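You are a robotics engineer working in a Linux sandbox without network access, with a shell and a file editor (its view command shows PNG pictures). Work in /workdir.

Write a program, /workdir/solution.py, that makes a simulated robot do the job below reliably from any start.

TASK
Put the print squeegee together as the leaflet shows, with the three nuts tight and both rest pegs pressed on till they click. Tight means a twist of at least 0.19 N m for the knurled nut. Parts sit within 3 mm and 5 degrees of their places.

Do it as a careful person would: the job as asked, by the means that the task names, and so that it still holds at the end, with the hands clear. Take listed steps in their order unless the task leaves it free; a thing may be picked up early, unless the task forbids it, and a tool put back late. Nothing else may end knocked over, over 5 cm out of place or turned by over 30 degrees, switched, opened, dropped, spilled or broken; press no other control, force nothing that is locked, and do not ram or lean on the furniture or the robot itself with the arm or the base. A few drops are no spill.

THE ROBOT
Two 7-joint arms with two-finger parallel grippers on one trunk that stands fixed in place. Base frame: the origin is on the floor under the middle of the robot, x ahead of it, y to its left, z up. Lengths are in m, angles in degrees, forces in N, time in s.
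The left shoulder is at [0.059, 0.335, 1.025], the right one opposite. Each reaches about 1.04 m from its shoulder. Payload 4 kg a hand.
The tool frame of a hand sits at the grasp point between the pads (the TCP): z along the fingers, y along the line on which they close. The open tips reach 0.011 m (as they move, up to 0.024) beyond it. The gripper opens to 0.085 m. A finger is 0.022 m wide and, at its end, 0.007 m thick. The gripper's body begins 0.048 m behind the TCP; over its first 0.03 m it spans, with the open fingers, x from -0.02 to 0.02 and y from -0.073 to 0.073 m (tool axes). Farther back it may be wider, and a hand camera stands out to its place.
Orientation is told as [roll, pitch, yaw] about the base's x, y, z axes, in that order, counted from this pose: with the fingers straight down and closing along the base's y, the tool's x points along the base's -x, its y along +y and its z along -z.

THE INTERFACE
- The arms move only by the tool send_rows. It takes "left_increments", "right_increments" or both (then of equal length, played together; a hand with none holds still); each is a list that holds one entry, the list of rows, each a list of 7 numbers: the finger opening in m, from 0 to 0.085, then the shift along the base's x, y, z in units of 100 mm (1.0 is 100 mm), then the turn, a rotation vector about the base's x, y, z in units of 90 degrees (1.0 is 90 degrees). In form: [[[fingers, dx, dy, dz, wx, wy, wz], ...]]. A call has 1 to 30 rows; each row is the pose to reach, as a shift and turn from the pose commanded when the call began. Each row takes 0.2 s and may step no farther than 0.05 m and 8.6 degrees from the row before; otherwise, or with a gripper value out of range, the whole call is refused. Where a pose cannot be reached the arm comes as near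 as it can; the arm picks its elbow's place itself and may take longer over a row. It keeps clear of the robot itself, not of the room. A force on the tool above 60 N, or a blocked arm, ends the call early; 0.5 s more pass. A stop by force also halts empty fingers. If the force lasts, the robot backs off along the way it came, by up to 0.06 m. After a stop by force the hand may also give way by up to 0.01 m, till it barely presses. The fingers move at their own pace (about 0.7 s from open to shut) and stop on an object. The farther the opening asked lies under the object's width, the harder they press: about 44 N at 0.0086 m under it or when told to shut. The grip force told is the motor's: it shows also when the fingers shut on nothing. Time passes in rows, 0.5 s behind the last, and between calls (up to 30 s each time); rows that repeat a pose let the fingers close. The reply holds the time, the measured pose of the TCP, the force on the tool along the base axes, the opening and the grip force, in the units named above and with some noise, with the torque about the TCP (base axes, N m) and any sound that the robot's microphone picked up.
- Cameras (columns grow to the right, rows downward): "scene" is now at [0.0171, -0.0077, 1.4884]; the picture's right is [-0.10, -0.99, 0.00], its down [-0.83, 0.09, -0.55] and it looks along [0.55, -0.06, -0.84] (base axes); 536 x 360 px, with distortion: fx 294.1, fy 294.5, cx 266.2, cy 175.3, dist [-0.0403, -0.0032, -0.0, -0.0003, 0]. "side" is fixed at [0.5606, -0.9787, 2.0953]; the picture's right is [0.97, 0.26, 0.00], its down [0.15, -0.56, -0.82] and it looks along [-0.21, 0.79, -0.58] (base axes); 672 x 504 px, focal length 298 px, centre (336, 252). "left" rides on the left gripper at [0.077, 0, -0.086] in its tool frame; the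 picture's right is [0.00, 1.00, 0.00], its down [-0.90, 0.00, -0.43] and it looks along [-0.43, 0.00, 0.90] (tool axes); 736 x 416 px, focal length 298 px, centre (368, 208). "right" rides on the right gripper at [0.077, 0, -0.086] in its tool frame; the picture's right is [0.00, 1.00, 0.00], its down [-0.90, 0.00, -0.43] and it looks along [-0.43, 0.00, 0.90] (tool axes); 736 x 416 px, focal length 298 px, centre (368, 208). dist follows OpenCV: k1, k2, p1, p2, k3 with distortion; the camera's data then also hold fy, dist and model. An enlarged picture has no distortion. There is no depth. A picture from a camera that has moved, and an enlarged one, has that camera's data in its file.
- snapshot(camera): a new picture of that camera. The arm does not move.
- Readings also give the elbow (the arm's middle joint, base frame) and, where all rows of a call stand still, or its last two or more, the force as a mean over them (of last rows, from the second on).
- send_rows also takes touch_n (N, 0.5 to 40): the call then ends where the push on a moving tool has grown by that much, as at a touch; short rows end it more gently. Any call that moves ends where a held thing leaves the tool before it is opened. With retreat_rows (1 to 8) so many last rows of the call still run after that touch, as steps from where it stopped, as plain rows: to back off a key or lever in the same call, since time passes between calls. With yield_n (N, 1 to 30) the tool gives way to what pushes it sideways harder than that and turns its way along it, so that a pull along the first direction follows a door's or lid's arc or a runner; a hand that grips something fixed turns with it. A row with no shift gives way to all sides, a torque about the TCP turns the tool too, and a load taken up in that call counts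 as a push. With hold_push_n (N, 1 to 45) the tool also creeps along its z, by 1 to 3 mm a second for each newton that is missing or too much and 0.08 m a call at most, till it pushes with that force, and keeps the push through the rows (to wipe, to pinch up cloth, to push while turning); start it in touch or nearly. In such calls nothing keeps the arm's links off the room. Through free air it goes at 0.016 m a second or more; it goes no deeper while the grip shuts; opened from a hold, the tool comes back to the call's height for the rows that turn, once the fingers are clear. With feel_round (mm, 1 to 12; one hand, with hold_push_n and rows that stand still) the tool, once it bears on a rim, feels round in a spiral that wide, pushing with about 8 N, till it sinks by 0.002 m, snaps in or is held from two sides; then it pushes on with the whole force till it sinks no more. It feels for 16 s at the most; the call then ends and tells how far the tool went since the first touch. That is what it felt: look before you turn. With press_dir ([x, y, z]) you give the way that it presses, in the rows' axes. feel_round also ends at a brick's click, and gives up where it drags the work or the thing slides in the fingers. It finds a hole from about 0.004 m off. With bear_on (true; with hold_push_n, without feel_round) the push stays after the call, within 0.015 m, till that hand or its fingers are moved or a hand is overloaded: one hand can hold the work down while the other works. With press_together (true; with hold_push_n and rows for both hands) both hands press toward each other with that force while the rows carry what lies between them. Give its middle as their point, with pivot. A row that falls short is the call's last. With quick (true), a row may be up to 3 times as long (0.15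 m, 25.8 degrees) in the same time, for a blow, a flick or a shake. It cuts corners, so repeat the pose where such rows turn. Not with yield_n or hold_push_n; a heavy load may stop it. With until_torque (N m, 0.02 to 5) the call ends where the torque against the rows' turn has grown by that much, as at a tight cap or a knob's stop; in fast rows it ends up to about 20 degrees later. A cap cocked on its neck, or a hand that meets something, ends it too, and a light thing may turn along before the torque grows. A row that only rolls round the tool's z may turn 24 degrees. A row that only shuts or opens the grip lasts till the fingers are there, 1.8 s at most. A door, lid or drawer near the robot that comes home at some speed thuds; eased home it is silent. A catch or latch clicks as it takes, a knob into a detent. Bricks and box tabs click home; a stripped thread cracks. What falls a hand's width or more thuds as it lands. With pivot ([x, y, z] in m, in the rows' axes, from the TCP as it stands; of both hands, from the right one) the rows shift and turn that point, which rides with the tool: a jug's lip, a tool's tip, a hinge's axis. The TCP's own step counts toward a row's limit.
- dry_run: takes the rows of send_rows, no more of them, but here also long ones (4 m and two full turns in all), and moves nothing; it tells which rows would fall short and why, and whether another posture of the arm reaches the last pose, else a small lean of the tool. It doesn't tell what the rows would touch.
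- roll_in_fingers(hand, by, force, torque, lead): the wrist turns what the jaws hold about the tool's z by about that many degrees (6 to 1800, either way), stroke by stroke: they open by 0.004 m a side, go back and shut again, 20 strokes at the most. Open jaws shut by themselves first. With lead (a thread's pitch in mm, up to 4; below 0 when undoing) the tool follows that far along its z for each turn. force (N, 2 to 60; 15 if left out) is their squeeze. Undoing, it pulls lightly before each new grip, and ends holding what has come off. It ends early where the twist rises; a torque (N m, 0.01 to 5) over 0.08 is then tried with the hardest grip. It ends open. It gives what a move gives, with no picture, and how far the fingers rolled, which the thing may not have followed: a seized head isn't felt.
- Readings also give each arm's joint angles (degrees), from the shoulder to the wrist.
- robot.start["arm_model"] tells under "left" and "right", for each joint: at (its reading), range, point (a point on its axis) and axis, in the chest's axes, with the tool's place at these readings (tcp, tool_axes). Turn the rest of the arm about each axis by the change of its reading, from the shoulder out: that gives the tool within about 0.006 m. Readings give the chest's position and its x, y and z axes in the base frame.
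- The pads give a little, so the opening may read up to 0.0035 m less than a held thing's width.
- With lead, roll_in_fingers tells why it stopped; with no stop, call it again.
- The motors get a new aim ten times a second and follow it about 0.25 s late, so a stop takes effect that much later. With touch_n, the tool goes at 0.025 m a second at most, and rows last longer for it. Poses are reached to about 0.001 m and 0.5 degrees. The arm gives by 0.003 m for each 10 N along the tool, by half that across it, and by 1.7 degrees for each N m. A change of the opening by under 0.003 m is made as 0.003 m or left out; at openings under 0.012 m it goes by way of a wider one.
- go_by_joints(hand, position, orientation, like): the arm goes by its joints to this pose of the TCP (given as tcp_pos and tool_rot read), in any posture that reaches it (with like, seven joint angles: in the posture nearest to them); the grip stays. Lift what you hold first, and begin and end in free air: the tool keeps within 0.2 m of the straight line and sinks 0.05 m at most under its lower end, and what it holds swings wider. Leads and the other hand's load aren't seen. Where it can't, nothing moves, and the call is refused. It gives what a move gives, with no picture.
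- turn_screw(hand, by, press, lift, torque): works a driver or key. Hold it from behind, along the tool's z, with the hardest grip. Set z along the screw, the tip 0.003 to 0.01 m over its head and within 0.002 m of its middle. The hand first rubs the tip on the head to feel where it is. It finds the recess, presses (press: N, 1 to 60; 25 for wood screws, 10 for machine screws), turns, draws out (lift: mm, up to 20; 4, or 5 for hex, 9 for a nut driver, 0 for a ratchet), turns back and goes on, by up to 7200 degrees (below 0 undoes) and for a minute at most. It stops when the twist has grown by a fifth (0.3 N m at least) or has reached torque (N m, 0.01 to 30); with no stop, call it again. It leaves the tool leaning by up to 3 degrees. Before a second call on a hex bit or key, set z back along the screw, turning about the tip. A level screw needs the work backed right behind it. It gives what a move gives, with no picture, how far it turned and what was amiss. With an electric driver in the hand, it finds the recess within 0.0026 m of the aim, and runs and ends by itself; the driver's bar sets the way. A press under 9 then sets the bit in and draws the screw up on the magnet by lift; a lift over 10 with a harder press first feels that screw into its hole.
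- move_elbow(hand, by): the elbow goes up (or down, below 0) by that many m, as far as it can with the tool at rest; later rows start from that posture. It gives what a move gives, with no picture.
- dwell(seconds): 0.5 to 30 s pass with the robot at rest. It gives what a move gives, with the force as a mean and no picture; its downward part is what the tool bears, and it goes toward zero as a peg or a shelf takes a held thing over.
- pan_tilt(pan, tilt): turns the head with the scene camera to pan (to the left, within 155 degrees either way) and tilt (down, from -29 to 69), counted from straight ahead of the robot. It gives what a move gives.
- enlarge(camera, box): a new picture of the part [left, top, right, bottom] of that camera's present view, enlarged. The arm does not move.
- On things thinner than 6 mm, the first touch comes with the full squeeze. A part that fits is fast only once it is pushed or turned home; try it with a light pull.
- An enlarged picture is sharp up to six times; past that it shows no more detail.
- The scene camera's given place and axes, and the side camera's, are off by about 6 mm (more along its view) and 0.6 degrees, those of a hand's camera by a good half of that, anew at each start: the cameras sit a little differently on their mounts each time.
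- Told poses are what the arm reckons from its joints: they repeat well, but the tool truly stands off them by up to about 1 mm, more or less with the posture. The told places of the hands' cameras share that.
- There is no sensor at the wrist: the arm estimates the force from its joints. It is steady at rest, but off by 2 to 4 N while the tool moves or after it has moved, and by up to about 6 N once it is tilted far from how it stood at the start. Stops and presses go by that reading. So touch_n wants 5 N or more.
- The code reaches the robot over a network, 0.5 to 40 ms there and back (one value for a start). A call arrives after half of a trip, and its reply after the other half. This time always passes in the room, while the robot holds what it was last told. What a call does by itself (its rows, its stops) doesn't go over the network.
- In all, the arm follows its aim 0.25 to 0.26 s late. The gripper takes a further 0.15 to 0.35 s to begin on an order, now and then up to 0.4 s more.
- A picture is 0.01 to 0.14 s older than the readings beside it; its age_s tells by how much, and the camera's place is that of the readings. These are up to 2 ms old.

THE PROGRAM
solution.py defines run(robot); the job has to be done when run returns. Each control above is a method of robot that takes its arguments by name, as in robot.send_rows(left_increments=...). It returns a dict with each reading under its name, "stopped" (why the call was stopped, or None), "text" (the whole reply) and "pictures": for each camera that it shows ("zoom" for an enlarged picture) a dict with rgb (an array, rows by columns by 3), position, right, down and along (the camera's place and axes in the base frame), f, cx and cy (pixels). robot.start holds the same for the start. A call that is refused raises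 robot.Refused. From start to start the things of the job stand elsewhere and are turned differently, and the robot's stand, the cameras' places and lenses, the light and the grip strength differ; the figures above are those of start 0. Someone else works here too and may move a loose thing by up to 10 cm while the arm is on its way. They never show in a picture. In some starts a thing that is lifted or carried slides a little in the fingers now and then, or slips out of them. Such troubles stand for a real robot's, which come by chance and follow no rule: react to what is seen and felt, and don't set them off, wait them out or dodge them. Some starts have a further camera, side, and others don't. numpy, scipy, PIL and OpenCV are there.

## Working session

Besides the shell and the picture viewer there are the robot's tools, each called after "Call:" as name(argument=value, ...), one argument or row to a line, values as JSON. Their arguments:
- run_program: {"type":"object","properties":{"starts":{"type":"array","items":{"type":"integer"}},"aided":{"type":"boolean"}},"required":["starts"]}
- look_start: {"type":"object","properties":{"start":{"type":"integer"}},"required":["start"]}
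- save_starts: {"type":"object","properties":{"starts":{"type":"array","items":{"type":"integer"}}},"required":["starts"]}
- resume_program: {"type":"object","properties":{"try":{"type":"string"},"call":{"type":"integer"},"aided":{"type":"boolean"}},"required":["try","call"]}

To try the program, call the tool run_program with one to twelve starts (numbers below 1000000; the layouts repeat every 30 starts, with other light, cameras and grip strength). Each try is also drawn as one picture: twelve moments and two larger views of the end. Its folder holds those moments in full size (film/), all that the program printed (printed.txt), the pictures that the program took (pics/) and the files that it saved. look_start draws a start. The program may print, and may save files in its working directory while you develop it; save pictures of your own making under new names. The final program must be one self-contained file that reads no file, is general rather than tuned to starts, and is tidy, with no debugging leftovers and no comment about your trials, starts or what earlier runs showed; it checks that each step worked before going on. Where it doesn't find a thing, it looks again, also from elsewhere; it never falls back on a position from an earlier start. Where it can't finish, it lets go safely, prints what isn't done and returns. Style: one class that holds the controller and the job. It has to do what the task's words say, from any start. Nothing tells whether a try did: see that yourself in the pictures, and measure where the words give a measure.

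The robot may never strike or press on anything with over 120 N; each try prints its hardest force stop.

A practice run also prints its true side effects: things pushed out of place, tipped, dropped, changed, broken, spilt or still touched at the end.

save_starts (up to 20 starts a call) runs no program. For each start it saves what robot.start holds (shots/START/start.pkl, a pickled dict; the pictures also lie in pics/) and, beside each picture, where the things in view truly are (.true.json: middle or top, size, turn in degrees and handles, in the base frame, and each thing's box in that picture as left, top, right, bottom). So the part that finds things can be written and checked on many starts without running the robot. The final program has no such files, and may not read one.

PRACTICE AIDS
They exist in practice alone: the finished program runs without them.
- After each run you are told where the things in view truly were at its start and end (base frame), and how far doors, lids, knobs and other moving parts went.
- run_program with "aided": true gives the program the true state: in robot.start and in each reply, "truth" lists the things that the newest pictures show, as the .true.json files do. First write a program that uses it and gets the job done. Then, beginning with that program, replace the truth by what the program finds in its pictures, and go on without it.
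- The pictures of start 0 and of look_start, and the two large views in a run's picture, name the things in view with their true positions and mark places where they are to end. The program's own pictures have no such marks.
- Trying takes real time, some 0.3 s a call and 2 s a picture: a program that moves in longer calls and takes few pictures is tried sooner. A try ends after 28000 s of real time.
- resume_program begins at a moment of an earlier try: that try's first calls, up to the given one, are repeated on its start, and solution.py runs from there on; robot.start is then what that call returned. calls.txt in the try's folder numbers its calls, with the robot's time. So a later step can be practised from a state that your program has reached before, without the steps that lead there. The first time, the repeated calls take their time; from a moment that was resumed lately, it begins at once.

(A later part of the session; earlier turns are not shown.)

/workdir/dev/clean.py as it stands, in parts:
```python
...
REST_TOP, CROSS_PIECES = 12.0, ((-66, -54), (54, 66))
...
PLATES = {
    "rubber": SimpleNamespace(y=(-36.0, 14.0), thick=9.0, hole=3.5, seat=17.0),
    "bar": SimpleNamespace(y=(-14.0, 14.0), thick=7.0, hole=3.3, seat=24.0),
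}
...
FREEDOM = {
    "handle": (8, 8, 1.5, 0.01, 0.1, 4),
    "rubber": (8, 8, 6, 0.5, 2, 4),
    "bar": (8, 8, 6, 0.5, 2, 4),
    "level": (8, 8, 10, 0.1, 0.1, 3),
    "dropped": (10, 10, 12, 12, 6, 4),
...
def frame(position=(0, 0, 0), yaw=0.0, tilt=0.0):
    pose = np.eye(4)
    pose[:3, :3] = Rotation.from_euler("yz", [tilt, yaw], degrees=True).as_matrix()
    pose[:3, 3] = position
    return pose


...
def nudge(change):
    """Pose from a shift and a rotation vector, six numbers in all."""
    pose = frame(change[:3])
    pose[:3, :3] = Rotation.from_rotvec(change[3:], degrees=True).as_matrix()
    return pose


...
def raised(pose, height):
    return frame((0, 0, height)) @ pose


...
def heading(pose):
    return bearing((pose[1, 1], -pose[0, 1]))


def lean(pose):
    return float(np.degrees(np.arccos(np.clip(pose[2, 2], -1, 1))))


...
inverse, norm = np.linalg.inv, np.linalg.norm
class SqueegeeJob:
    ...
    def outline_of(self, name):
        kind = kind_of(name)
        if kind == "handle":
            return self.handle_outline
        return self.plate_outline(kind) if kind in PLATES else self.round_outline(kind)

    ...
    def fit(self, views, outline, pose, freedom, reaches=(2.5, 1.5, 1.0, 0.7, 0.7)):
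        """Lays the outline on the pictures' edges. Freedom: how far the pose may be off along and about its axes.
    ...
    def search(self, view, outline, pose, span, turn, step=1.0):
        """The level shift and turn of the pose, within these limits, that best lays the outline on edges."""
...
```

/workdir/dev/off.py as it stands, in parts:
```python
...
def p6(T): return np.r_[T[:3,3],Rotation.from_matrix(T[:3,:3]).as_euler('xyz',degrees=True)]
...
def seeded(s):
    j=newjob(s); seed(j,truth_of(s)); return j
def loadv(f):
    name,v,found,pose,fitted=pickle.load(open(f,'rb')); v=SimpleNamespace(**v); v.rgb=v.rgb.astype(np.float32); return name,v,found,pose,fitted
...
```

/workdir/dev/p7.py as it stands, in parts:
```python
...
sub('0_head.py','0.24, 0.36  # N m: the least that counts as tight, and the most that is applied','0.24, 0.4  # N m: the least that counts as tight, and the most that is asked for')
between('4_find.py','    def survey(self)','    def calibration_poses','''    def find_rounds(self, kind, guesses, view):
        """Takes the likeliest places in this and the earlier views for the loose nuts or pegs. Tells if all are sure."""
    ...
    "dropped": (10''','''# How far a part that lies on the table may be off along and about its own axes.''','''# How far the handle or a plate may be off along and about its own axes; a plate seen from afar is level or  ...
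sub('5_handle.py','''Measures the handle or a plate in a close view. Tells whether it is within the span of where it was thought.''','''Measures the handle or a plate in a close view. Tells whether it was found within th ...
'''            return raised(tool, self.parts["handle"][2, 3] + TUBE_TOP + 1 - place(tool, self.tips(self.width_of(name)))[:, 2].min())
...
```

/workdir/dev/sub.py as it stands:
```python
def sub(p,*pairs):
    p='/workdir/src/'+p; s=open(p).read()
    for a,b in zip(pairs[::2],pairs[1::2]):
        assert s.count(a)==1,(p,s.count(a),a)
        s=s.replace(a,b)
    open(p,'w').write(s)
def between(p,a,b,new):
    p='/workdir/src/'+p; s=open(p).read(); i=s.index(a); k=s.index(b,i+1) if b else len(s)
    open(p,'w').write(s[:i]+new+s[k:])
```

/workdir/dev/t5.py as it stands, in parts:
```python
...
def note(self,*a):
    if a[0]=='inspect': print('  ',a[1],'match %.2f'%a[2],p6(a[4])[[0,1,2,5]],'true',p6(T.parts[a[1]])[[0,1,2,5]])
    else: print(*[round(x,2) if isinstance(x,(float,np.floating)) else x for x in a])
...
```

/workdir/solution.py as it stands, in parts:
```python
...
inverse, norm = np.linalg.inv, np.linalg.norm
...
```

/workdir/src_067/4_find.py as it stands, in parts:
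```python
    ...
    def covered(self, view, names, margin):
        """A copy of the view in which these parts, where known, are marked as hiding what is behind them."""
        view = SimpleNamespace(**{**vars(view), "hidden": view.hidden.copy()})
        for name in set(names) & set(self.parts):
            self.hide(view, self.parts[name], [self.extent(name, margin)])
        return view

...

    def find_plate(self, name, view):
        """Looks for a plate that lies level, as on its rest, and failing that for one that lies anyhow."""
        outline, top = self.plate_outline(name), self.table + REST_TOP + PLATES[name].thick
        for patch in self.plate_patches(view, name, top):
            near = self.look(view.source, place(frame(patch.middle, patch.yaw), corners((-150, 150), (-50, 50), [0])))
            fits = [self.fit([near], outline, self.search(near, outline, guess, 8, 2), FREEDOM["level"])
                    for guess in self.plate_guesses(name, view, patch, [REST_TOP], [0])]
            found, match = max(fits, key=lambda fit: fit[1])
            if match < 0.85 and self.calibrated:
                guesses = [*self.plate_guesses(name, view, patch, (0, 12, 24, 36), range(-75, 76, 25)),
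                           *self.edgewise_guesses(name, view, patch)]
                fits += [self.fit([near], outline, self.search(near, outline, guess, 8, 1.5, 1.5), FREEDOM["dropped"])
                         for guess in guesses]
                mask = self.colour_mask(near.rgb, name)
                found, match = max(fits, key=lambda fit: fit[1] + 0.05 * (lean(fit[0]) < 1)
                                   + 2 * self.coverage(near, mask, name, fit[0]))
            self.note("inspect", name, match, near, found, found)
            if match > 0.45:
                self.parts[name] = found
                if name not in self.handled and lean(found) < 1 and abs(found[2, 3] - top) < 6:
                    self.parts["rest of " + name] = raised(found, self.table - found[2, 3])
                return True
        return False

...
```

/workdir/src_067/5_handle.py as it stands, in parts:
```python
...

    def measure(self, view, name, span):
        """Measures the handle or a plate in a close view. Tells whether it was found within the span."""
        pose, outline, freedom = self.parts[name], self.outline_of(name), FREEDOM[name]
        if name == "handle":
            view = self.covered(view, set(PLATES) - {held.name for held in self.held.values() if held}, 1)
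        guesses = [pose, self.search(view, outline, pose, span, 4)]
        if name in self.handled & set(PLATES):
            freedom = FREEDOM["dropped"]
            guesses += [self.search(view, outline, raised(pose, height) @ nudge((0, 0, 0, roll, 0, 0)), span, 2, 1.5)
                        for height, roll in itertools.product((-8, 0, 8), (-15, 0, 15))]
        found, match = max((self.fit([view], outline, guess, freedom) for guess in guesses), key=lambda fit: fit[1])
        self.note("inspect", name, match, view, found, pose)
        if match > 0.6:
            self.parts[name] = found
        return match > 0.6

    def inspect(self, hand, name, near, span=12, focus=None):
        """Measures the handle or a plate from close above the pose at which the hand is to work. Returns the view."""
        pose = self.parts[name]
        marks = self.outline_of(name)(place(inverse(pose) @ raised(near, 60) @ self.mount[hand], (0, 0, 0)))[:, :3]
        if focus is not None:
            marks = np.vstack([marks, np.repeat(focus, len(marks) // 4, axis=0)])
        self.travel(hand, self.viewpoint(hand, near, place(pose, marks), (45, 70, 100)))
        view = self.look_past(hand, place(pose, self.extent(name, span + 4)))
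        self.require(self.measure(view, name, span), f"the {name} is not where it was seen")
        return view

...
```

```bash
cd /workdir && cat dev/off.py | head -50 && python3 - <<'E'
import sys; sys.path.insert(0,'dev')
from sub import *
between('5_handle.py','    def measure(self, view','    def inspect(self','''    def measure(self, view, name, span):
        """Measures the handle or a plate in a close view. Tells whether it was found within the span."""
        pose, outline, freedom = self.parts[name], self.outline_of(name), FREEDOM[name]
        if name == "handle":
            view = self.covered(view, set(PLATES) - {held.name for held in self.held.values() if held}, 1)
        guesses = [pose, self.search(view, outline, pose, span, 4)]
        if name in self.handled & set(PLATES):
            freedom = FREEDOM["dropped"]
            guesses += [self.search(view, outline, raised(pose, height) @ nudge((0, 0, 0, roll, 0, 0)), span, 2, 1.5)
                        for height, roll in itertools.product((-8, 0, 8), (-15, 0, 15))]
        elif name in PLATES:
            guesses += [self.search(view, outline, raised(pose, height), span + 6, 2, 1.5) for height in (-14, -7, 7, 14)]
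        found, match = max((self.fit([view], outline, guess, freedom) for guess in guesses), key=lambda fit: fit[1])
        self.note("inspect", name, match, view, found, pose)
        if match > 0.6:
            self.locate(name, found)
        return match > 0.6

''')
sub('5_handle.py','''            guesses += [self.search(view, outline, raised(pose, height), span + 6, 2, 1.5) for height in (-14, -7, 7, 14)]
''','''            guesses += [self.search(view, outline, raised(pose, lift), span + 6, 2, 1.5) for lift in (-14, -7, 7, 14)]
''')
sub('4_find.py','''                self.parts[name] = found
                if name not in self.handled and lean(found) < 1 and abs(found[2, 3] - top) < 6:
                    self.parts["rest of " + name] = raised(found, self.table - found[2, 3])
                return True
''','''                self.locate(name, found)
                return True
''','''    def find_plate(self, name, view):
''','''    def locate(self, name, pose):
        """Records where a part is. An untouched plate at the height of its rest tells where that is, too."""
        self.parts[name] = pose
        if name in PLATES and name not in self.handled and lean(pose) < 2:
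            if abs(pose[2, 3] - self.table - REST_TOP - PLATES[name].thick) < 6:
                self.parts["rest of " + name] = frame((*pose[:2, 3], self.table), heading(pose))

    def find_plate(self, name, view):
''')
E
```

```text
"""offline helpers"""
import sys, glob, pickle, json, numpy as np, cv2
from PIL import Image
from types import SimpleNamespace
np.set_printoptions(precision=2, suppress=True, linewidth=180)
src=''.join(open(f).read() for f in sorted(glob.glob('/workdir/src/[0-9]*.py')))
exec(compile(src,'solution','exec'))
def newjob(start=0):
    return SqueegeeJob(SimpleNamespace(start=pickle.load(open(f'/workdir/shots/{start}/start.pkl','rb'))))
def overlay(job,view,outline,pose,im=None,k=1):
    if im is None:
        im=view.rgb.copy(); im[view.hidden>0]=im[view.hidden>0]*0.6+(40,0,40); im=cv2.resize(np.clip(im,0,255).astype(np.uint8),None,fx=k,fy=k,interpolation=cv2.INTER_CUBIC)
    s=outline(place(inverse(pose),view.camera[:3,3]))
    for p in job.project(view,place(pose,s[:,:3])):
        cv2.circle(im,tuple(int(v) for v in np.clip((p+.5)*k-.5,-9999,9999)*16),12,(255,0,255),-1,cv2.LINE_AA,4)
    return im
def grid(ims,cols,out='/workdir/pics/m.png',scale=1):
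    h=max(i.shape[0] for i in ims); w=max(i.shape[1] for i in ims); W=np.zeros((h*((len(ims)+cols-1)//cols),w*cols,3),np.uint8)
    for k,i in enumerate(ims): W[h*(k//cols):h*(k//cols)+i.shape[0],w*(k%cols):w*(k%cols)+i.shape[1]]=i
    if scale!=1: W=cv2.resize(W,None,fx=scale,fy=scale,interpolation=cv2.INTER_AREA)
    Image.fromarray(W).save(out)
def p6(T): return np.r_[T[:3,3],Rotation.from_matrix(T[:3,:3]).as_euler('xyz',degrees=True)]
_t=open('/workdir/dev/tail.py').read(); exec(_t[_t.index('def seed'):_t.index('def aided_start')])
def truth_of(s):
    th={}
    for c in ('scene','side','left','right'):
        try: L=json.load(open(f'/workdir/shots/{s}/pics/000_{c}.true.json'))['things']
        except FileNotFoundError: continue
        for t in L: th[(t['name'],tuple(t['centre']))]=t
    return list(th.values())
def seeded(s):
    j=newjob(s); seed(j,truth_of(s)); return j
def loadv(f):
    name,v,found,pose,fitted=pickle.load(open(f,'rb')); v=SimpleNamespace(**v); v.rgb=v.rgb.astype(np.float32); return name,v,found,pose,fitted
def state(path):
    job=SqueegeeJob.__new__(SqueegeeJob); job.__dict__.update(pickle.load(open(path,'rb'))); return job
SqueegeeJob.note=lambda self,*a: None
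def mapimg(j,extra=()):
    k=3; im=np.zeros(j.bare.shape+(3,),np.uint8); im[...]=np.clip(j.bare*4+(j.bare>0)*50,0,255)[...,None]; im[j.clutter>0]=(120,0,0)
    im=cv2.resize(im,None,fx=k,fy=k,interpolation=cv2.INTER_NEAREST)
    px=lambda p:((np.asarray(p)[:,:2]-np.array(WORK_AREA)[:,0])/MAP_CELL*k)[:,::-1].astype(np.int32)
    for n,p in j.parts.items():
        for b in j.part_boxes(n): cv2.polylines(im,[cv2.convexHull(px(place(p,b)))],True,(0,200,0) if 'rest' not in n else (255,160,0),1)
    for p in extra: cv2.polylines(im,[cv2.convexHull(px(place(p,FOOTPRINT)))],True,(255,0,255),1)
    for h in HANDS: cv2.polylines(im,[px(j.ring(j.shoulder[h],698,200))],True,(0,120,255),1)
    return im[::-1,::-1].copy()
```

```bash
cd /workdir && cat > dev/t50.py <<'E'
exec(open('/workdir/dev/off.py').read())
import re,time
j=seeded(0); eye=np.array([17,-8,1488.])
files=[]
for f in sorted(glob.glob('/workdir/runs/0[56]*/out.txt')):
    L=open(f).read().split('\n'); seen=set()
    for i,l in enumerate(L):
        m=re.search(r'plan (rubber|bar)',l)
        if m and m.group(1) not in seen and any('calibrated' in x for x in L):
            seen.add(m.group(1))
            for l2 in L[i+1:i+3]:
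                k=re.search(r'(v\d+_inspect_%s)'%m.group(1),l2)
                if k: files.append(f[:-7]+k.group(1)+'.pkl'); break
for f in files[-21:]:
    name,v,found,pose,fitted=loadv(f); ray=found[:3,3]-eye; ray/=-ray[2]; o=[]; t=time.time()
    for dz in (-16,-12,-9,0,9,14):
        j.parts[name]=frame(-ray*dz)@found; ok=j.measure(v,name,12); d=p6(inverse(found)@j.parts[name]); o.append('%s%.1f'%('' if ok else 'X',np.abs(d).max()))
    print(f[14:],o,'%.1fs'%((time.time()-t)/6))
E
python3 dev/t50.py
```

```text
054_start21/v13_inspect_rubber.pkl ['0.0', '0.0', '0.0', '0.0', '0.0', '0.0'] 0.5s
054_start21/v40_inspect_bar.pkl ['0.0', '0.0', '0.0', '0.0', '0.0', '0.0'] 0.5s
054_start26/v13_inspect_rubber.pkl ['0.1', '0.4', '0.1', '0.1', '0.3', '0.1'] 0.6s
054_start26/v41_inspect_bar.pkl ['0.0', '0.2', '0.1', '0.0', '0.1', '0.0'] 0.5s
058_start114/v07_inspect_rubber.pkl ['0.1', '0.0', '0.0', '0.1', '0.1', '0.0'] 0.5s
058_start114/v13_inspect_bar.pkl ['0.1', '0.1', '0.1', '0.0', '0.1', '0.2'] 0.5s
058_start90/v07_inspect_rubber.pkl ['0.1', '0.1', '0.1', '0.1', '0.1', '0.1'] 0.5s
058_start90/v13_inspect_bar.pkl ['0.6', '0.7', '0.7', '0.2', '0.1', '0.0'] 0.5s
059_start114/v07_inspect_rubber.pkl ['0.1', '0.0', '0.0', '0.0', '0.1', '0.0'] 0.5s
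059_start114/v13_inspect_bar.pkl ['0.0', '0.1', '0.1', '0.0', '0.0', '0.1'] 0.5s
059_start90/v07_inspect_rubber.pkl ['0.0', '0.0', '0.0', '0.0', '0.0', '0.0'] 0.5s
059_start90/v13_inspect_bar.pkl ['0.4', '0.6', '0.7', '0.1', '0.1', '0.0'] 0.5s
059_start96/v08_inspect_rubber.pkl ['0.1', '0.1', '0.1', '0.1', '0.1', '0.1'] 0.5s
059_start96/v14_inspect_bar.pkl ['0.1', '0.0', '0.0', '0.0', '0.0', '0.0'] 0.5s
066_start124/v10_inspect_rubber.pkl ['0.1', '0.1', '0.1', '0.1', '0.1', '0.1'] 0.6s
066_start124/v16_inspect_bar.pkl ['0.1', '0.0', '0.0', '0.0', '0.0', '0.0'] 0.5s
067_start124/v10_inspect_rubber.pkl ['0.0', '0.0', '0.1', '0.1', '0.1', '0.0'] 0.5s
067_start124/v16_inspect_bar.pkl ['0.0', '0.0', '0.0', '0.0', '0.0', '0.0'] 0.5s
067_start136/v07_inspect_rubber.pkl ['0.0', '0.5', '0.5', '0.0', '0.5', '0.0'] 0.5s
067_start136/v13_inspect_bar.pkl ['0.1', '0.9', '0.2', '0.0', '0.0', '0.7'] 0.5s
069_start149/v07_inspect_rubber.pkl ['0.1', '0.1', '0.1', '0.1', '0.1', '0.1'] 0.5s
```

```bash
cd /workdir && python3 dev/strip.py && cp dev/clean.py solution.py && md5sum solution.py
```

```text
2030 lines False False
255085018d4e7b681f9938fb74d70606  solution.py
```

Call:
run_program(
  starts=[120,123,126,129,132,135,138,141,144,147],
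)

```text
start 120: the program ran to its end; ended at 1424 s after 570 calls; force stops 0; side effects: none; picture: runs/070_start120/film.png
truly, at the start (base frame, m): squeegee handle middle [0.66, -0.077, 0.757], turned -44.0 degrees; squeegee rubber middle [0.524, -0.142, 0.756], turned -43.0 degrees; clamp bar middle [0.668, 0.048, 0.755], turned -38.0 degrees; knurled nut middle [0.646, -0.25, 0.747], turned 61.0 degrees; knurled nut middle [0.643, -0.168, 0.747], turned 134.0 degrees; knurled nut middle [0.815, -0.095, 0.747], turned 164.0 degrees; rest peg middle [0.442, 0.127, 0.749], turned 90.0 degrees; rest peg middle [0.544, 0.028, 0.749], turned -83.0 degrees; batten rest middle [0.524, -0.142, 0.746], turned -43.0 degrees; batten rest middle [0.668, 0.048, 0.746], turned -38.0 degrees; motor plug middle [0.725, -0.388, 0.746], turned 45.0 degrees; motor plug middle [0.768, -0.344, 0.746], turned 45.0 degrees; leaflet middle [0.87, 0.133, 0.873], turned -31.0 degrees; motor plug middle [0.772, -0.391, 0.746], turned 45.0 degrees; motor plug middle [0.812, -0.3, 0.746], turned 45.0 degrees; motor plug middle [0.816, -0.347, 0.746], turned 45.0 degrees
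truly, at the end (base frame, m): squeegee handle middle [0.66, -0.076, 0.757], turned -43.0 degrees; squeegee rubber middle [0.638, -0.099, 0.752], turned -43.0 degrees; clamp bar middle [0.646, -0.092, 0.76], turned -43.0 degrees; knurled nut middle [0.646, -0.092, 0.771], turned -2.0 degrees; knurled nut middle [0.58, -0.03, 0.771], turned 126.0 degrees; knurled nut middle [0.712, -0.153, 0.771], turned 119.0 degrees; rest peg middle [0.639, -0.033, 0.776], turned 137.0 degrees; rest peg middle [0.705, -0.095, 0.776], turned -135.0 degrees; wired breadboard middle [0.746, 0.654, 0.91], turned -33.0 degrees; motor plug middle [0.725, -0.388, 0.746], turned 45.0 degrees; wire reel middle [0.693, 0.792, 0.914], turned -45.0 degrees; batten rest middle [0.523, -0.142, 0.746], turned -43.0 degrees; motor plug middle [0.772, -0.391, 0.746], turned 45.0 degrees
Setback: the nut 1 is not where it was seen
The squeegee is put together.

start 123: the program ran to its end; ended at 1309 s after 530 calls; force stops 0; side effects: none; picture: runs/070_start123/film.png
truly, at the start (base frame, m): squeegee handle middle [0.553, 0.036, 0.757], turned 143.0 degrees; squeegee rubber middle [0.529, -0.105, 0.756], turned -47.0 degrees; clamp bar middle [0.655, 0.079, 0.755], turned -48.0 degrees; knurled nut middle [0.696, -0.169, 0.747], turned 144.0 degrees; knurled nut middle [0.639, -0.243, 0.747], turned -154.0 degrees; knurled nut middle [0.709, -0.116, 0.747], turned -102.0 degrees; rest peg middle [0.303, 0.019, 0.749], turned 115.0 degrees; rest peg middle [0.453, 0.209, 0.749], turned 158.0 degrees; batten rest middle [0.529, -0.105, 0.746], turned -47.0 degrees; leaflet middle [0.761, 0.209, 0.873], turned -38.0 degrees; motor plug middle [0.689, -0.352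, 0.746], turned 45.0 degrees; batten rest middle [0.655, 0.079, 0.746], turned -48.0 degrees; motor plug middle [0.733, -0.308, 0.746], turned 45.0 degrees; motor plug middle [0.737, -0.356, 0.746], turned 45.0 degrees; motor plug middle [0.777, -0.265, 0.746], turned 45.0 degrees; motor plug middle [0.78, -0.312, 0.746], turned 45.0 degrees
truly, at the end (base frame, m): squeegee handle middle [0.552, 0.034, 0.757], turned 142.0 degrees; squeegee rubber middle [0.571, 0.06, 0.752], turned 143.0 degrees; clamp bar middle [0.565, 0.051, 0.76], turned -37.0 degrees; knurled nut middle [0.493, 0.106, 0.771], turned 150.0 degrees; knurled nut middle [0.636, -0.004, 0.771], turned 148.0 degrees; knurled nut middle [0.565, 0.051, 0.771], turned -91.0 degrees; rest peg middle [0.577, -0.007, 0.776], turned -92.0 degrees; rest peg middle [0.506, 0.048, 0.776], turned -45.0 degrees; wired breadboard middle [0.71, 0.69, 0.91], turned -33.0 degrees; motor plug middle [0.689, -0.352, 0.746], turned 45.0 degrees; motor plug middle [0.737, -0.356, 0.746], turned 45.0 degrees; motor plug middle [0.733, -0.308, 0.746], turned 45.0 degrees; wire reel middle [0.838, 0.606, 0.914], turned -45.0 degrees
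The squeegee is put together.

start 126: the program ran to its end; ended at 1300 s after 535 calls; force stops 0; side effects: none; picture: runs/070_start126/film.png
truly, at the start (base frame, m): squeegee handle middle [0.631, -0.084, 0.757], turned -46.0 degrees; squeegee rubber middle [0.523, -0.202, 0.756], turned -54.0 degrees; clamp bar middle [0.692, -0.022, 0.755], turned -36.0 degrees; knurled nut middle [0.528, 0.053, 0.747], turned -170.0 degrees; knurled nut middle [0.821, -0.185, 0.747], turned 56.0 degrees; knurled nut middle [0.78, -0.251, 0.747], turned 3.0 degrees; rest peg middle [0.5, -0.058, 0.749], turned -21.0 degrees; rest peg middle [0.438, 0.095, 0.749], turned -33.0 degrees; batten rest middle [0.523, -0.202, 0.746], turned -54.0 degrees; motor plug middle [0.689, -0.423, 0.746], turned 45.0 degrees; motor plug middle [0.733, -0.379, 0.746], turned 45.0 degrees; motor plug middle [0.737, -0.426, 0.746], turned 45.0 degrees; batten rest middle [0.692, -0.022, 0.746], turned -36.0 degrees; motor plug middle [0.777, -0.335, 0.746], turned 45.0 degrees; motor plug middle [0.78, -0.383, 0.746], turned 45.0 degrees; leaflet middle [0.853, 0.096, 0.873], turned -42.0 degrees
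truly, at the end (base frame, m): squeegee handle middle [0.631, -0.083, 0.757], turned -47.0 degrees; squeegee rubber middle [0.607, -0.105, 0.752], turned -47.0 degrees; clamp bar middle [0.615, -0.097, 0.76], turned -47.0 degrees; knurled nut middle [0.553, -0.032, 0.771], turned 124.0 degrees; knurled nut middle [0.677, -0.163, 0.771], turned -82.0 degrees; knurled nut middle [0.615, -0.097, 0.771], turned -33.0 degrees; rest peg middle [0.612, -0.039, 0.776], turned -89.0 degrees; rest peg middle [0.674, -0.104, 0.776], turned -150.0 degrees; wired breadboard middle [0.71, 0.619, 0.91], turned -33.0 degrees; wire reel middle [0.657, 0.757, 0.914], turned -45.0 degrees; motor plug middle [0.689, -0.423, 0.746], turned 45.0 degrees; batten rest middle [0.523, -0.202, 0.746], turned -54.0 degrees; motor plug middle [0.737, -0.426, 0.746], turned 45.0 degrees; motor plug middle [0.733, -0.379, 0.746], turned 45.0 degrees; wire reel middle [0.838, 0.536, 0.914], turned -45.0 degrees; motor plug middle [0.78, -0.383, 0.746], turned 45.0 degrees
The squeegee is put together.

start 129: the program ran to its end; ended at 1287 s after 526 calls; force stops 0; side effects: none; picture: runs/070_start129/film.png
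truly, at the start (base frame, m): squeegee handle middle [0.622, 0.074, 0.757], turned -44.0 degrees; squeegee rubber middle [0.485, -0.012, 0.756], turned -47.0 degrees; clamp bar middle [0.756, 0.092, 0.755], turned -46.0 degrees; knurled nut middle [0.78, -0.096, 0.747], turned -168.0 degrees; knurled nut middle [0.643, -0.203, 0.747], turned 132.0 degrees; knurled nut middle [0.687, -0.144, 0.747], turned 89.0 degrees; rest peg middle [0.624, -0.069, 0.749], turned -131.0 degrees; rest peg middle [0.596, 0.239, 0.749], turned -125.0 degrees; batten rest middle [0.485, -0.012, 0.746], turned -47.0 degrees; motor plug middle [0.725, -0.317, 0.746], turned 45.0 degrees; motor plug middle [0.768, -0.273, 0.746], turned 45.0 degrees; motor plug middle [0.772, -0.32, 0.746], turned 45.0 degrees; motor plug middle [0.812, -0.229, 0.746], turned 45.0 degrees; motor plug middle [0.816, -0.277, 0.746], turned 45.0 degrees
truly, at the end (base frame, m): squeegee handle middle [0.622, 0.074, 0.757], turned -45.0 degrees; squeegee rubber middle [0.6, 0.051, 0.752], turned -45.0 degrees; clamp bar middle [0.608, 0.059, 0.76], turned -44.0 degrees; knurled nut middle [0.672, -0.005, 0.771], turned 126.0 degrees; knurled nut middle [0.608, 0.059, 0.771], turned 65.0 degrees; knurled nut middle [0.543, 0.122, 0.771], turned 96.0 degrees; rest peg middle [0.666, 0.054, 0.776], turned 6.0 degrees; rest peg middle [0.602, 0.117, 0.776], turned 89.0 degrees; wired breadboard middle [0.746, 0.725, 0.91], turned -33.0 degrees; motor plug middle [0.725, -0.317, 0.746], turned 45.0 degrees
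The squeegee is put together.

start 132: the program ran to its end; ended at 1570 s after 655 calls; force stops 0; side effects: none; picture: runs/070_start132/film.png
truly, at the start (base frame, m): squeegee handle middle [0.639, 0.02, 0.757], turned -38.0 degrees; squeegee rubber middle [0.525, -0.019, 0.756], turned -43.0 degrees; clamp bar middle [0.672, 0.163, 0.755], turned -60.0 degrees; knurled nut middle [0.828, -0.028, 0.747], turned 6.0 degrees; knurled nut middle [0.531, -0.153, 0.747], turned 10.0 degrees; knurled nut middle [0.704, -0.183, 0.747], turned 13.0 degrees; rest peg middle [0.463, 0.172, 0.749], turned -129.0 degrees; rest peg middle [0.387, 0.104, 0.749], turned -113.0 degrees; batten rest middle [0.672, 0.163, 0.746], turned -60.0 degrees; batten rest middle [0.525, -0.019, 0.746], turned -43.0 degrees; leaflet middle [0.82, 0.262, 0.873], turned -42.0 degrees; motor plug middle [0.725, -0.317, 0.746], turned 45.0 degrees; motor plug middle [0.768, -0.273, 0.746], turned 45.0 degrees; motor plug middle [0.772, -0.32, 0.746], turned 45.0 degrees; motor plug middle [0.812, -0.229, 0.746], turned 45.0 degrees; motor plug middle [0.816, -0.277, 0.746], turned 45.0 degrees
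truly, at the end (base frame, m): squeegee handle middle [0.626, 0.035, 0.757], turned -38.0 degrees; squeegee rubber middle [0.607, 0.01, 0.752], turned -38.0 degrees; clamp bar middle [0.614, 0.019, 0.76], turned -38.0 degrees; knurled nut middle [0.684, -0.036, 0.771], turned -91.0 degrees; knurled nut middle [0.613, 0.019, 0.771], turned -102.0 degrees; knurled nut middle [0.542, 0.074, 0.771], turned 23.0 degrees; rest peg middle [0.672, 0.021, 0.776], turned -27.0 degrees; rest peg middle [0.601, 0.076, 0.776], turned -9.0 degrees; wired breadboard middle [0.746, 0.725, 0.91], turned -33.0 degrees; motor plug middle [0.725, -0.317, 0.746], turned 45.0 degrees
Setback: the nut 3 is not where it was seen
Setback: the nut 1 has slipped in the fingers
Setback: the nut 3 is hard to make out
The squeegee is put together.

start 135: the program ran to its end; ended at 1472 s after 573 calls; force stops 0; side effects: none; picture: runs/070_start135/film.png
truly, at the start (base frame, m): squeegee handle middle [0.664, 0.014, 0.757], turned -35.0 degrees; squeegee rubber middle [0.573, -0.092, 0.756], turned -45.0 degrees; clamp bar middle [0.738, 0.083, 0.755], turned -49.0 degrees; knurled nut middle [0.791, -0.151, 0.747], turned -139.0 degrees; knurled nut middle [0.736, -0.29, 0.747], turned -47.0 degrees; knurled nut middle [0.761, -0.22, 0.747], turned -167.0 degrees; rest peg middle [0.498, 0.058, 0.749], turned -18.0 degrees; rest peg middle [0.398, 0.059, 0.749], turned 19.0 degrees; batten rest middle [0.573, -0.092, 0.746], turned -45.0 degrees; batten rest middle [0.738, 0.083, 0.746], turned -49.0 degrees
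truly, at the end (base frame, m): squeegee handle middle [0.645, -0.018, 0.757], turned -46.0 degrees; squeegee rubber middle [0.623, -0.04, 0.752], turned -46.0 degrees; clamp bar middle [0.63, -0.032, 0.76], turned -46.0 degrees; knurled nut middle [0.568, 0.032, 0.771], turned -116.0 degrees; knurled nut middle [0.63, -0.032, 0.771], turned 162.0 degrees; knurled nut middle [0.692, -0.097, 0.771], turned 149.0 degrees; rest peg middle [0.689, -0.038, 0.776], turned -138.0 degrees; rest peg middle [0.626, 0.026, 0.776], turned 87.0 degrees; wired breadboard middle [0.781, 0.69, 0.91], turned -33.0 degrees; motor plug middle [0.76, -0.352, 0.746], turned 45.0 degrees
Setback: the right arm was stopped on its way: stopped in row 18 (right hand): the held thing left the tool; the commanded pose is now the measured one
The squeegee is put together.

start 138: the program ran to its end; ended at 1306 s after 514 calls; force stops 0; side effects: none; picture: runs/070_start138/film.png
truly, at the start (base frame, m): squeegee handle middle [0.632, -0.08, 0.757], turned -47.0 degrees; squeegee rubber middle [0.48, -0.165, 0.756], turned -60.0 degrees; clamp bar middle [0.678, -0.005, 0.755], turned -47.0 degrees; knurled nut middle [0.638, -0.252, 0.747], turned 108.0 degrees; knurled nut middle [0.751, -0.247, 0.747], turned -34.0 degrees; knurled nut middle [0.66, -0.326, 0.747], turned 140.0 degrees; rest peg middle [0.347, -0.067, 0.749], turned -41.0 degrees; rest peg middle [0.554, -0.11, 0.749], turned -58.0 degrees; batten rest middle [0.678, -0.005, 0.746], turned -47.0 degrees; leaflet middle [0.824, 0.07, 0.873], turned -48.0 degrees; batten rest middle [0.48, -0.165, 0.746], turned -60.0 degrees; motor plug middle [0.689, -0.423, 0.746], turned 45.0 degrees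; motor plug middle [0.733, -0.379, 0.746], turned 45.0 degrees; motor plug middle [0.737, -0.426, 0.746], turned 45.0 degrees
truly, at the end (base frame, m): squeegee handle middle [0.631, -0.084, 0.757], turned -47.0 degrees; squeegee rubber middle [0.608, -0.105, 0.752], turned -47.0 degrees; clamp bar middle [0.616, -0.098, 0.76], turned -47.0 degrees; knurled nut middle [0.555, -0.032, 0.771], turned 107.0 degrees; knurled nut middle [0.677, -0.164, 0.771], turned 179.0 degrees; knurled nut middle [0.616, -0.098, 0.771], turned 53.0 degrees; rest peg middle [0.613, -0.039, 0.776], turned -85.0 degrees; rest peg middle [0.675, -0.105, 0.776], turned -144.0 degrees; wired breadboard middle [0.71, 0.619, 0.91], turned -33.0 degrees; wire reel middle [0.657, 0.757, 0.914], turned -45.0 degrees; motor plug middle [0.689, -0.423, 0.746], turned 45.0 degrees; motor plug middle [0.737, -0.426, 0.746], turned 45.0 degrees; batten rest middle [0.48, -0.165, 0.746], turned -61.0 degrees; motor plug middle [0.733, -0.379, 0.746], turned 45.0 degrees; wire reel middle [0.838, 0.536, 0.914], turned -45.0 degrees; motor plug middle [0.78, -0.383, 0.746], turned 45.0 degrees
The squeegee is put together.

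start 141: the program ran to its end; ended at 1350 s after 547 calls; force stops 0; side effects: none; picture: runs/070_start141/film.png
truly, at the start (base frame, m): squeegee handle middle [0.619, -0.063, 0.757], turned -47.0 degrees; squeegee rubber middle [0.56, -0.147, 0.756], turned -40.0 degrees; clamp bar middle [0.733, -0.039, 0.755], turned -43.0 degrees; knurled nut middle [0.772, -0.269, 0.747], turned 85.0 degrees; knurled nut middle [0.774, -0.173, 0.747], turned -165.0 degrees; knurled nut middle [0.72, -0.208, 0.747], turned 172.0 degrees; rest peg middle [0.531, -0.206, 0.749], turned -35.0 degrees; rest peg middle [0.524, 0.09, 0.749], turned -12.0 degrees; batten rest middle [0.56, -0.147, 0.746], turned -40.0 degrees; motor plug middle [0.76, -0.423, 0.746], turned 45.0 degrees; motor plug middle [0.804, -0.379, 0.746], turned 45.0 degrees; motor plug middle [0.807, -0.426, 0.746], turned 45.0 degrees; motor plug middle [0.848, -0.335, 0.746], turned 45.0 degrees; motor plug middle [0.851, -0.383, 0.746], turned 45.0 degrees
truly, at the end (base frame, m): squeegee handle middle [0.621, -0.065, 0.757], turned -48.0 degrees; squeegee rubber middle [0.597, -0.086, 0.752], turned -48.0 degrees; clamp bar middle [0.605, -0.08, 0.76], turned -48.0 degrees; knurled nut middle [0.605, -0.079, 0.771], turned 51.0 degrees; knurled nut middle [0.666, -0.146, 0.771], turned 145.0 degrees; knurled nut middle [0.544, -0.013, 0.771], turned 179.0 degrees; rest peg middle [0.603, -0.02, 0.776], turned -90.0 degrees; rest peg middle [0.663, -0.087, 0.776], turned -97.0 degrees; wired breadboard middle [0.781, 0.619, 0.91], turned -33.0 degrees; wire reel middle [0.728, 0.757, 0.914], turned -45.0 degrees; motor plug middle [0.76, -0.423, 0.746], turned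 45.0 degrees; batten rest middle [0.56, -0.147, 0.746], turned -40.0 degrees
The squeegee is put together.

start 144: the program ran to its end; ended at 1326 s after 549 calls; force stops 0; side effects: none; picture: runs/070_start144/film.png
truly, at the start (base frame, m): squeegee handle middle [0.56, -0.078, 0.757], turned -49.0 degrees; squeegee rubber middle [0.466, -0.169, 0.756], turned -49.0 degrees; clamp bar middle [0.627, -0.022, 0.755], turned -49.0 degrees; knurled nut middle [0.83, -0.11, 0.747], turned -36.0 degrees; knurled nut middle [0.598, -0.287, 0.747], turned 9.0 degrees; knurled nut middle [0.805, -0.163, 0.747], turned -173.0 degrees; rest peg middle [0.623, 0.064, 0.749], turned -94.0 degrees; rest peg middle [0.465, 0.12, 0.749], turned -161.0 degrees; batten rest middle [0.466, -0.169, 0.746], turned -49.0 degrees; batten rest middle [0.627, -0.022, 0.746], turned -49.0 degrees; motor plug middle [0.689, -0.423, 0.746], turned 45.0 degrees; motor plug middle [0.733, -0.379, 0.746], turned 45.0 degrees; motor plug middle [0.737, -0.426, 0.746], turned 45.0 degrees
truly, at the end (base frame, m): squeegee handle middle [0.557, -0.081, 0.757], turned -49.0 degrees; squeegee rubber middle [0.533, -0.102, 0.752], turned -49.0 degrees; clamp bar middle [0.541, -0.095, 0.76], turned -49.0 degrees; knurled nut middle [0.482, -0.027, 0.771], turned -108.0 degrees; knurled nut middle [0.541, -0.095, 0.771], turned -162.0 degrees; knurled nut middle [0.6, -0.163, 0.771], turned 74.0 degrees; rest peg middle [0.599, -0.104, 0.776], turned -155.0 degrees; rest peg middle [0.54, -0.036, 0.776], turned -58.0 degrees; wired breadboard middle [0.71, 0.619, 0.91], turned -33.0 degrees; wire reel middle [0.657, 0.757, 0.914], turned -45.0 degrees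; motor plug middle [0.689, -0.423, 0.746], turned 45.0 degrees; motor plug middle [0.737, -0.426, 0.746], turned 45.0 degrees; batten rest middle [0.465, -0.169, 0.746], turned -49.0 degrees; motor plug middle [0.733, -0.379, 0.746], turned 45.0 degrees; wire reel middle [0.838, 0.536, 0.914], turned -45.0 degrees; motor plug middle [0.78, -0.383, 0.746], turned 45.0 degrees
Setback: the nut 1 is not where it was seen
The squeegee is put together.

start 147: the program ran to its end; ended at 1406 s after 556 calls; force stops 0; side effects: none; picture: runs/070_start147/film.png
truly, at the start (base frame, m): squeegee handle middle [0.616, -0.096, 0.757], turned -33.0 degrees; squeegee rubber middle [0.528, -0.178, 0.756], turned -49.0 degrees; clamp bar middle [0.689, 0.001, 0.755], turned -47.0 degrees; knurled nut middle [0.901, -0.133, 0.747], turned 49.0 degrees; knurled nut middle [0.689, -0.279, 0.747], turned 17.0 degrees; knurled nut middle [0.475, -0.223, 0.747], turned -118.0 degrees; rest peg middle [0.519, 0.123, 0.749], turned 52.0 degrees; rest peg middle [0.563, 0.104, 0.749], turned 113.0 degrees; batten rest middle [0.528, -0.178, 0.746], turned -49.0 degrees; motor plug middle [0.689, -0.423, 0.746], turned 45.0 degrees; motor plug middle [0.733, -0.379, 0.746], turned 45.0 degrees; motor plug middle [0.737, -0.426, 0.746], turned 45.0 degrees; motor plug middle [0.777, -0.335, 0.746], turned 45.0 degrees; motor plug middle [0.78, -0.383, 0.746], turned 45.0 degrees; leaflet middle [0.786, 0.152, 0.873], turned -34.0 degrees; batten rest middle [0.689, 0.001, 0.746], turned -47.0 degrees
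truly, at the end (base frame, m): squeegee handle middle [0.619, -0.098, 0.757], turned -34.0 degrees; squeegee rubber middle [0.602, -0.124, 0.752], turned -33.0 degrees; clamp bar middle [0.608, -0.116, 0.76], turned -33.0 degrees; knurled nut middle [0.682, -0.165, 0.771], turned -32.0 degrees; knurled nut middle [0.607, -0.115, 0.771], turned -42.0 degrees; knurled nut middle [0.532, -0.066, 0.771], turned -176.0 degrees; rest peg middle [0.59, -0.059, 0.776], turned 168.0 degrees; rest peg middle [0.665, -0.109, 0.776], turned 54.0 degrees; wired breadboard middle [0.71, 0.619, 0.91], turned -33.0 degrees; wire reel middle [0.657, 0.757, 0.914], turned -45.0 degrees; motor plug middle [0.689, -0.423, 0.746], turned 45.0 degrees; motor plug middle [0.737, -0.426, 0.746], turned 45.0 degrees; batten rest middle [0.527, -0.179, 0.746], turned -49.0 degrees; motor plug middle [0.733, -0.379, 0.746], turned 45.0 degrees; wire reel middle [0.838, 0.536, 0.914], turned -45.0 degrees; motor plug middle [0.78, -0.383, 0.746], turned 45.0 degrees
The squeegee is put together.
```

```bash
cd /workdir && md5sum solution.py runs/070_start147/solution.py && python3 - <<'E'
import numpy as np
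# true end states as told by the last batch: handle(x,y,yaw), rubber(x,y,yaw), bar(x,y,yaw), nuts, pegs
D={120:((660,-76,-43),(638,-99,-43),(646,-92,-43),[(646,-92),(580,-30),(712,-153)],[(639,-33),(705,-95)]),
123:((552,34,142),(571,60,143),(565,51,-37),[(493,106),(636,-4),(565,51)],[(577,-7),(506,48)]),
126:((631,-83,-47),(607,-105,-47),(615,-97,-47),[(553,-32),(677,-163),(615,-97)],[(612,-39),(674,-104)]),
129:((622,74,-45),(600,51,-45),(608,59,-44),[(672,-5),(608,59),(543,122)],[(666,54),(602,117)]),
132:((626,35,-38),(607,10,-38),(614,19,-38),[(684,-36),(613,19),(542,74)],[(672,21),(601,76)]),
135:((645,-18,-46),(623,-40,-46),(630,-32,-46),[(568,32),(630,-32),(692,-97)],[(689,-38),(626,26)]),
138:((631,-84,-47),(608,-105,-47),(616,-98,-47),[(555,-32),(677,-164),(616,-98)],[(613,-39),(675,-105)]),
141:((621,-65,-48),(597,-86,-48),(605,-80,-48),[(605,-79),(666,-146),(544,-13)],[(603,-20),(663,-87)]),
144:((557,-81,-49),(533,-102,-49),(541,-95,-49),[(482,-27),(541,-95),(600,-163)],[(599,-104),(540,-36)]),
147:((619,-98,-34),(602,-124,-33),(608,-116,-33),[(682,-165),(607,-115),(532,-66)],[(590,-59),(665,-109)])}
for s,(h,r,b,n,p) in D.items():
    a=np.radians(h[2]); R=np.array([[np.cos(a),-np.sin(a)],[np.sin(a),np.cos(a)]]); L=lambda q:(np.array(q[:2])-h[:2])@R+(0,21)
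    e=[np.linalg.norm(L(r)-(0,-11)),np.linalg.norm(L(b))]+[min(np.linalg.norm(L(q)-(x,0)) for x in(-90,0,90)) for q in n]+[min(np.linalg.norm(L(q)-(x,38)) for x in(-45,45)) for q in p]
    print(s,'worst mm %.1f'%max(e),'turn',abs((r[2]-h[2]+180)%360-180),abs((b[2]-h[2]+90)%180-90))
E
grep -n "open(\|pickle\|truth\|note(\|NOTE\|imwrite\|TODO\|start [0-9]\|^import\|^from\|^class\|print(" solution.py; grep -n "  # \|^# " solution.py | grep -v -- "-----" | cut -c1-150; head -30 dev/gauge.py; tail -2 runs/070_start126/calls.txt
```

```text
255085018d4e7b681f9938fb74d70606  solution.py
255085018d4e7b681f9938fb74d70606  runs/070_start147/solution.py
120 worst mm 0.9 turn 0 0
123 worst mm 1.1 turn 1 1
126 worst mm 1.4 turn 0 0
129 worst mm 1.3 turn 0 1
132 worst mm 1.1 turn 0 0
135 worst mm 1.0 turn 0 0
138 worst mm 0.9 turn 0 0
141 worst mm 1.4 turn 0 0
144 worst mm 0.4 turn 0 0
147 worst mm 1.2 turn 1 1
8:import itertools
9:from functools import lru_cache, partial
10:from types import SimpleNamespace
12:import cv2
13:import numpy as np
14:from scipy.optimize import least_squares
15:from scipy.spatial.transform import Rotation
154:class SqueegeeJob:
1983:            print("Setback:", trouble)
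2026:        print("Not done: " + ", ".join(missing) if missing else "The squeegee is put together.")
23:WRIST_MIDDLE = 40.0  # what the last joint reads where the wrist's roll counts as zero
25:MOUNT_DOUBT = (3, 3, 5, 0.35, 0.35, 0.35)  # how far a hand's camera may sit off its told place
26:POSE_DOUBT = (0.5, 0.5, 0.5, 0.06, 0.06, 0.06)  # how far the hand may stand off its told pose
27:MARK_DOUBT = 0.12  # how well a picture shows where a point is
28:EASY_REACH = 707.0  # from the shoulder, on the level, with the fingers straight down
43:# Round parts, as (radius, height) pairs.
48:STANDING_GRIP = {"nut": 10.5, "peg": 17.0}  # fingertips below the top
49:TURNED_GAP = {"nut": 0.5, "peg": 3.0}  # under the fingertips, when a turned part meets the table
50:PLATE_SPARE, ROUND_SPARE, TIGHT_SPARE = 14.0, 11.0, 6.0  # how much wider than a part the jaws open
51:TURNING_TILTS = (54, -36)  # of the hand, before and after it turns a part by a right angle
53:# How far the handle or a plate may be off along and about its own axes; a plate seen from afar is level or dropped.
61:# Things that stay where they are, as boxes in their own frames.
70:FINGER_ROOM = 23.0  # that a finger needs beside a plate
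76:TIGHT_TORQUE, FIRM_TORQUE = 0.24, 0.4  # N m: the least that counts as tight, and the most that is asked for
77:ROUND_AREA = {"nut": 490, "peg": 560}  # as the head's camera sees them, in square mm
78:# Range of hue, least saturation and least brightness, against the table's grey.
83:    "nut": [(28, 64, 0.48, 0), (50, 75, 0.17, 1.25)],  # brass, and the glare on it
def nut_yaw(self,hand):
    T=self.ask('snapshot',camera=hand).get('truth',[]); p=self.pose(hand)[:3,3]/1000
    n=min((t for t in T if t['name']=='knurled nut'),key=lambda t:norm(np.array(t['centre'])-p)); h=[t for t in T if t['name']=='squeegee handle']
    return n['yaw']-(h[0]['yaw'] if h else 0)
def gauge(self,hand,n,step=1.0):
    def turn(a): return self.send(hand,[((0,0,0),(0,0,-a))]*5)[hand+'_torque'][2]
    base=[turn(1.0) for _ in range(4)]; y0=nut_yaw(self,hand)
    self.set_jaws(hand,0); h0=heading(self.pose(hand)); out=[]
    for i in range(n):
        t=turn(step); out.append('%.0f:%.2f/%d'%((h0-heading(self.pose(hand))+180)%360-180,t-np.mean(base[1:]),(y0-nut_yaw(self,hand)+180)%360-180))
    print('  gauge',hand,'base',base,'grip',self.now[hand+'_finger_force'],'y0',y0,' '.join(out),self.now.get('heard'))
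    self.set_jaws(hand,37)
534 1296.5 s send_rows
535 1299.8 s send_rows
```

View /workdir/runs/070_start132/film.png

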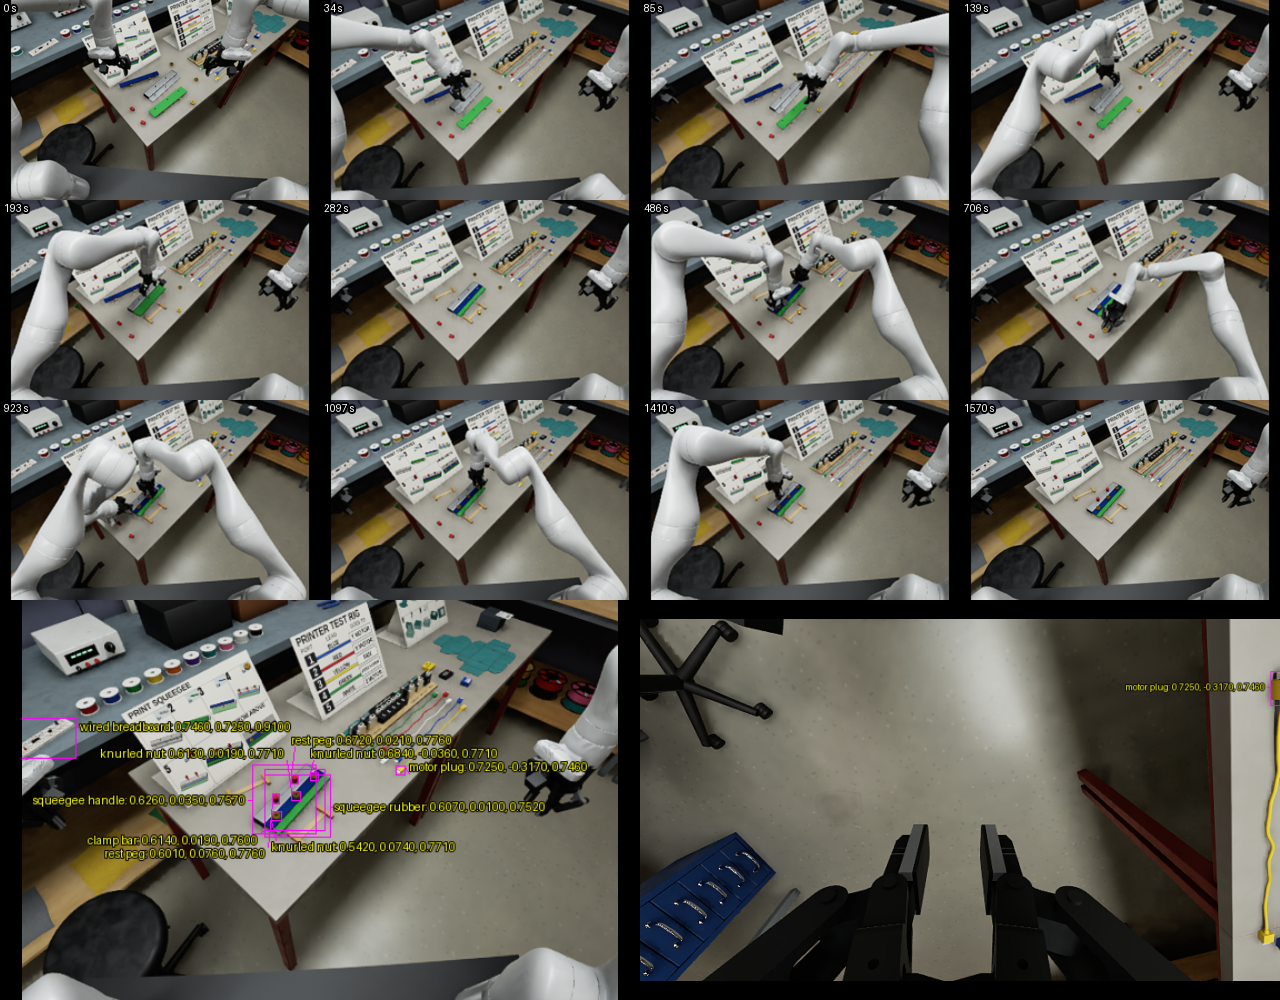

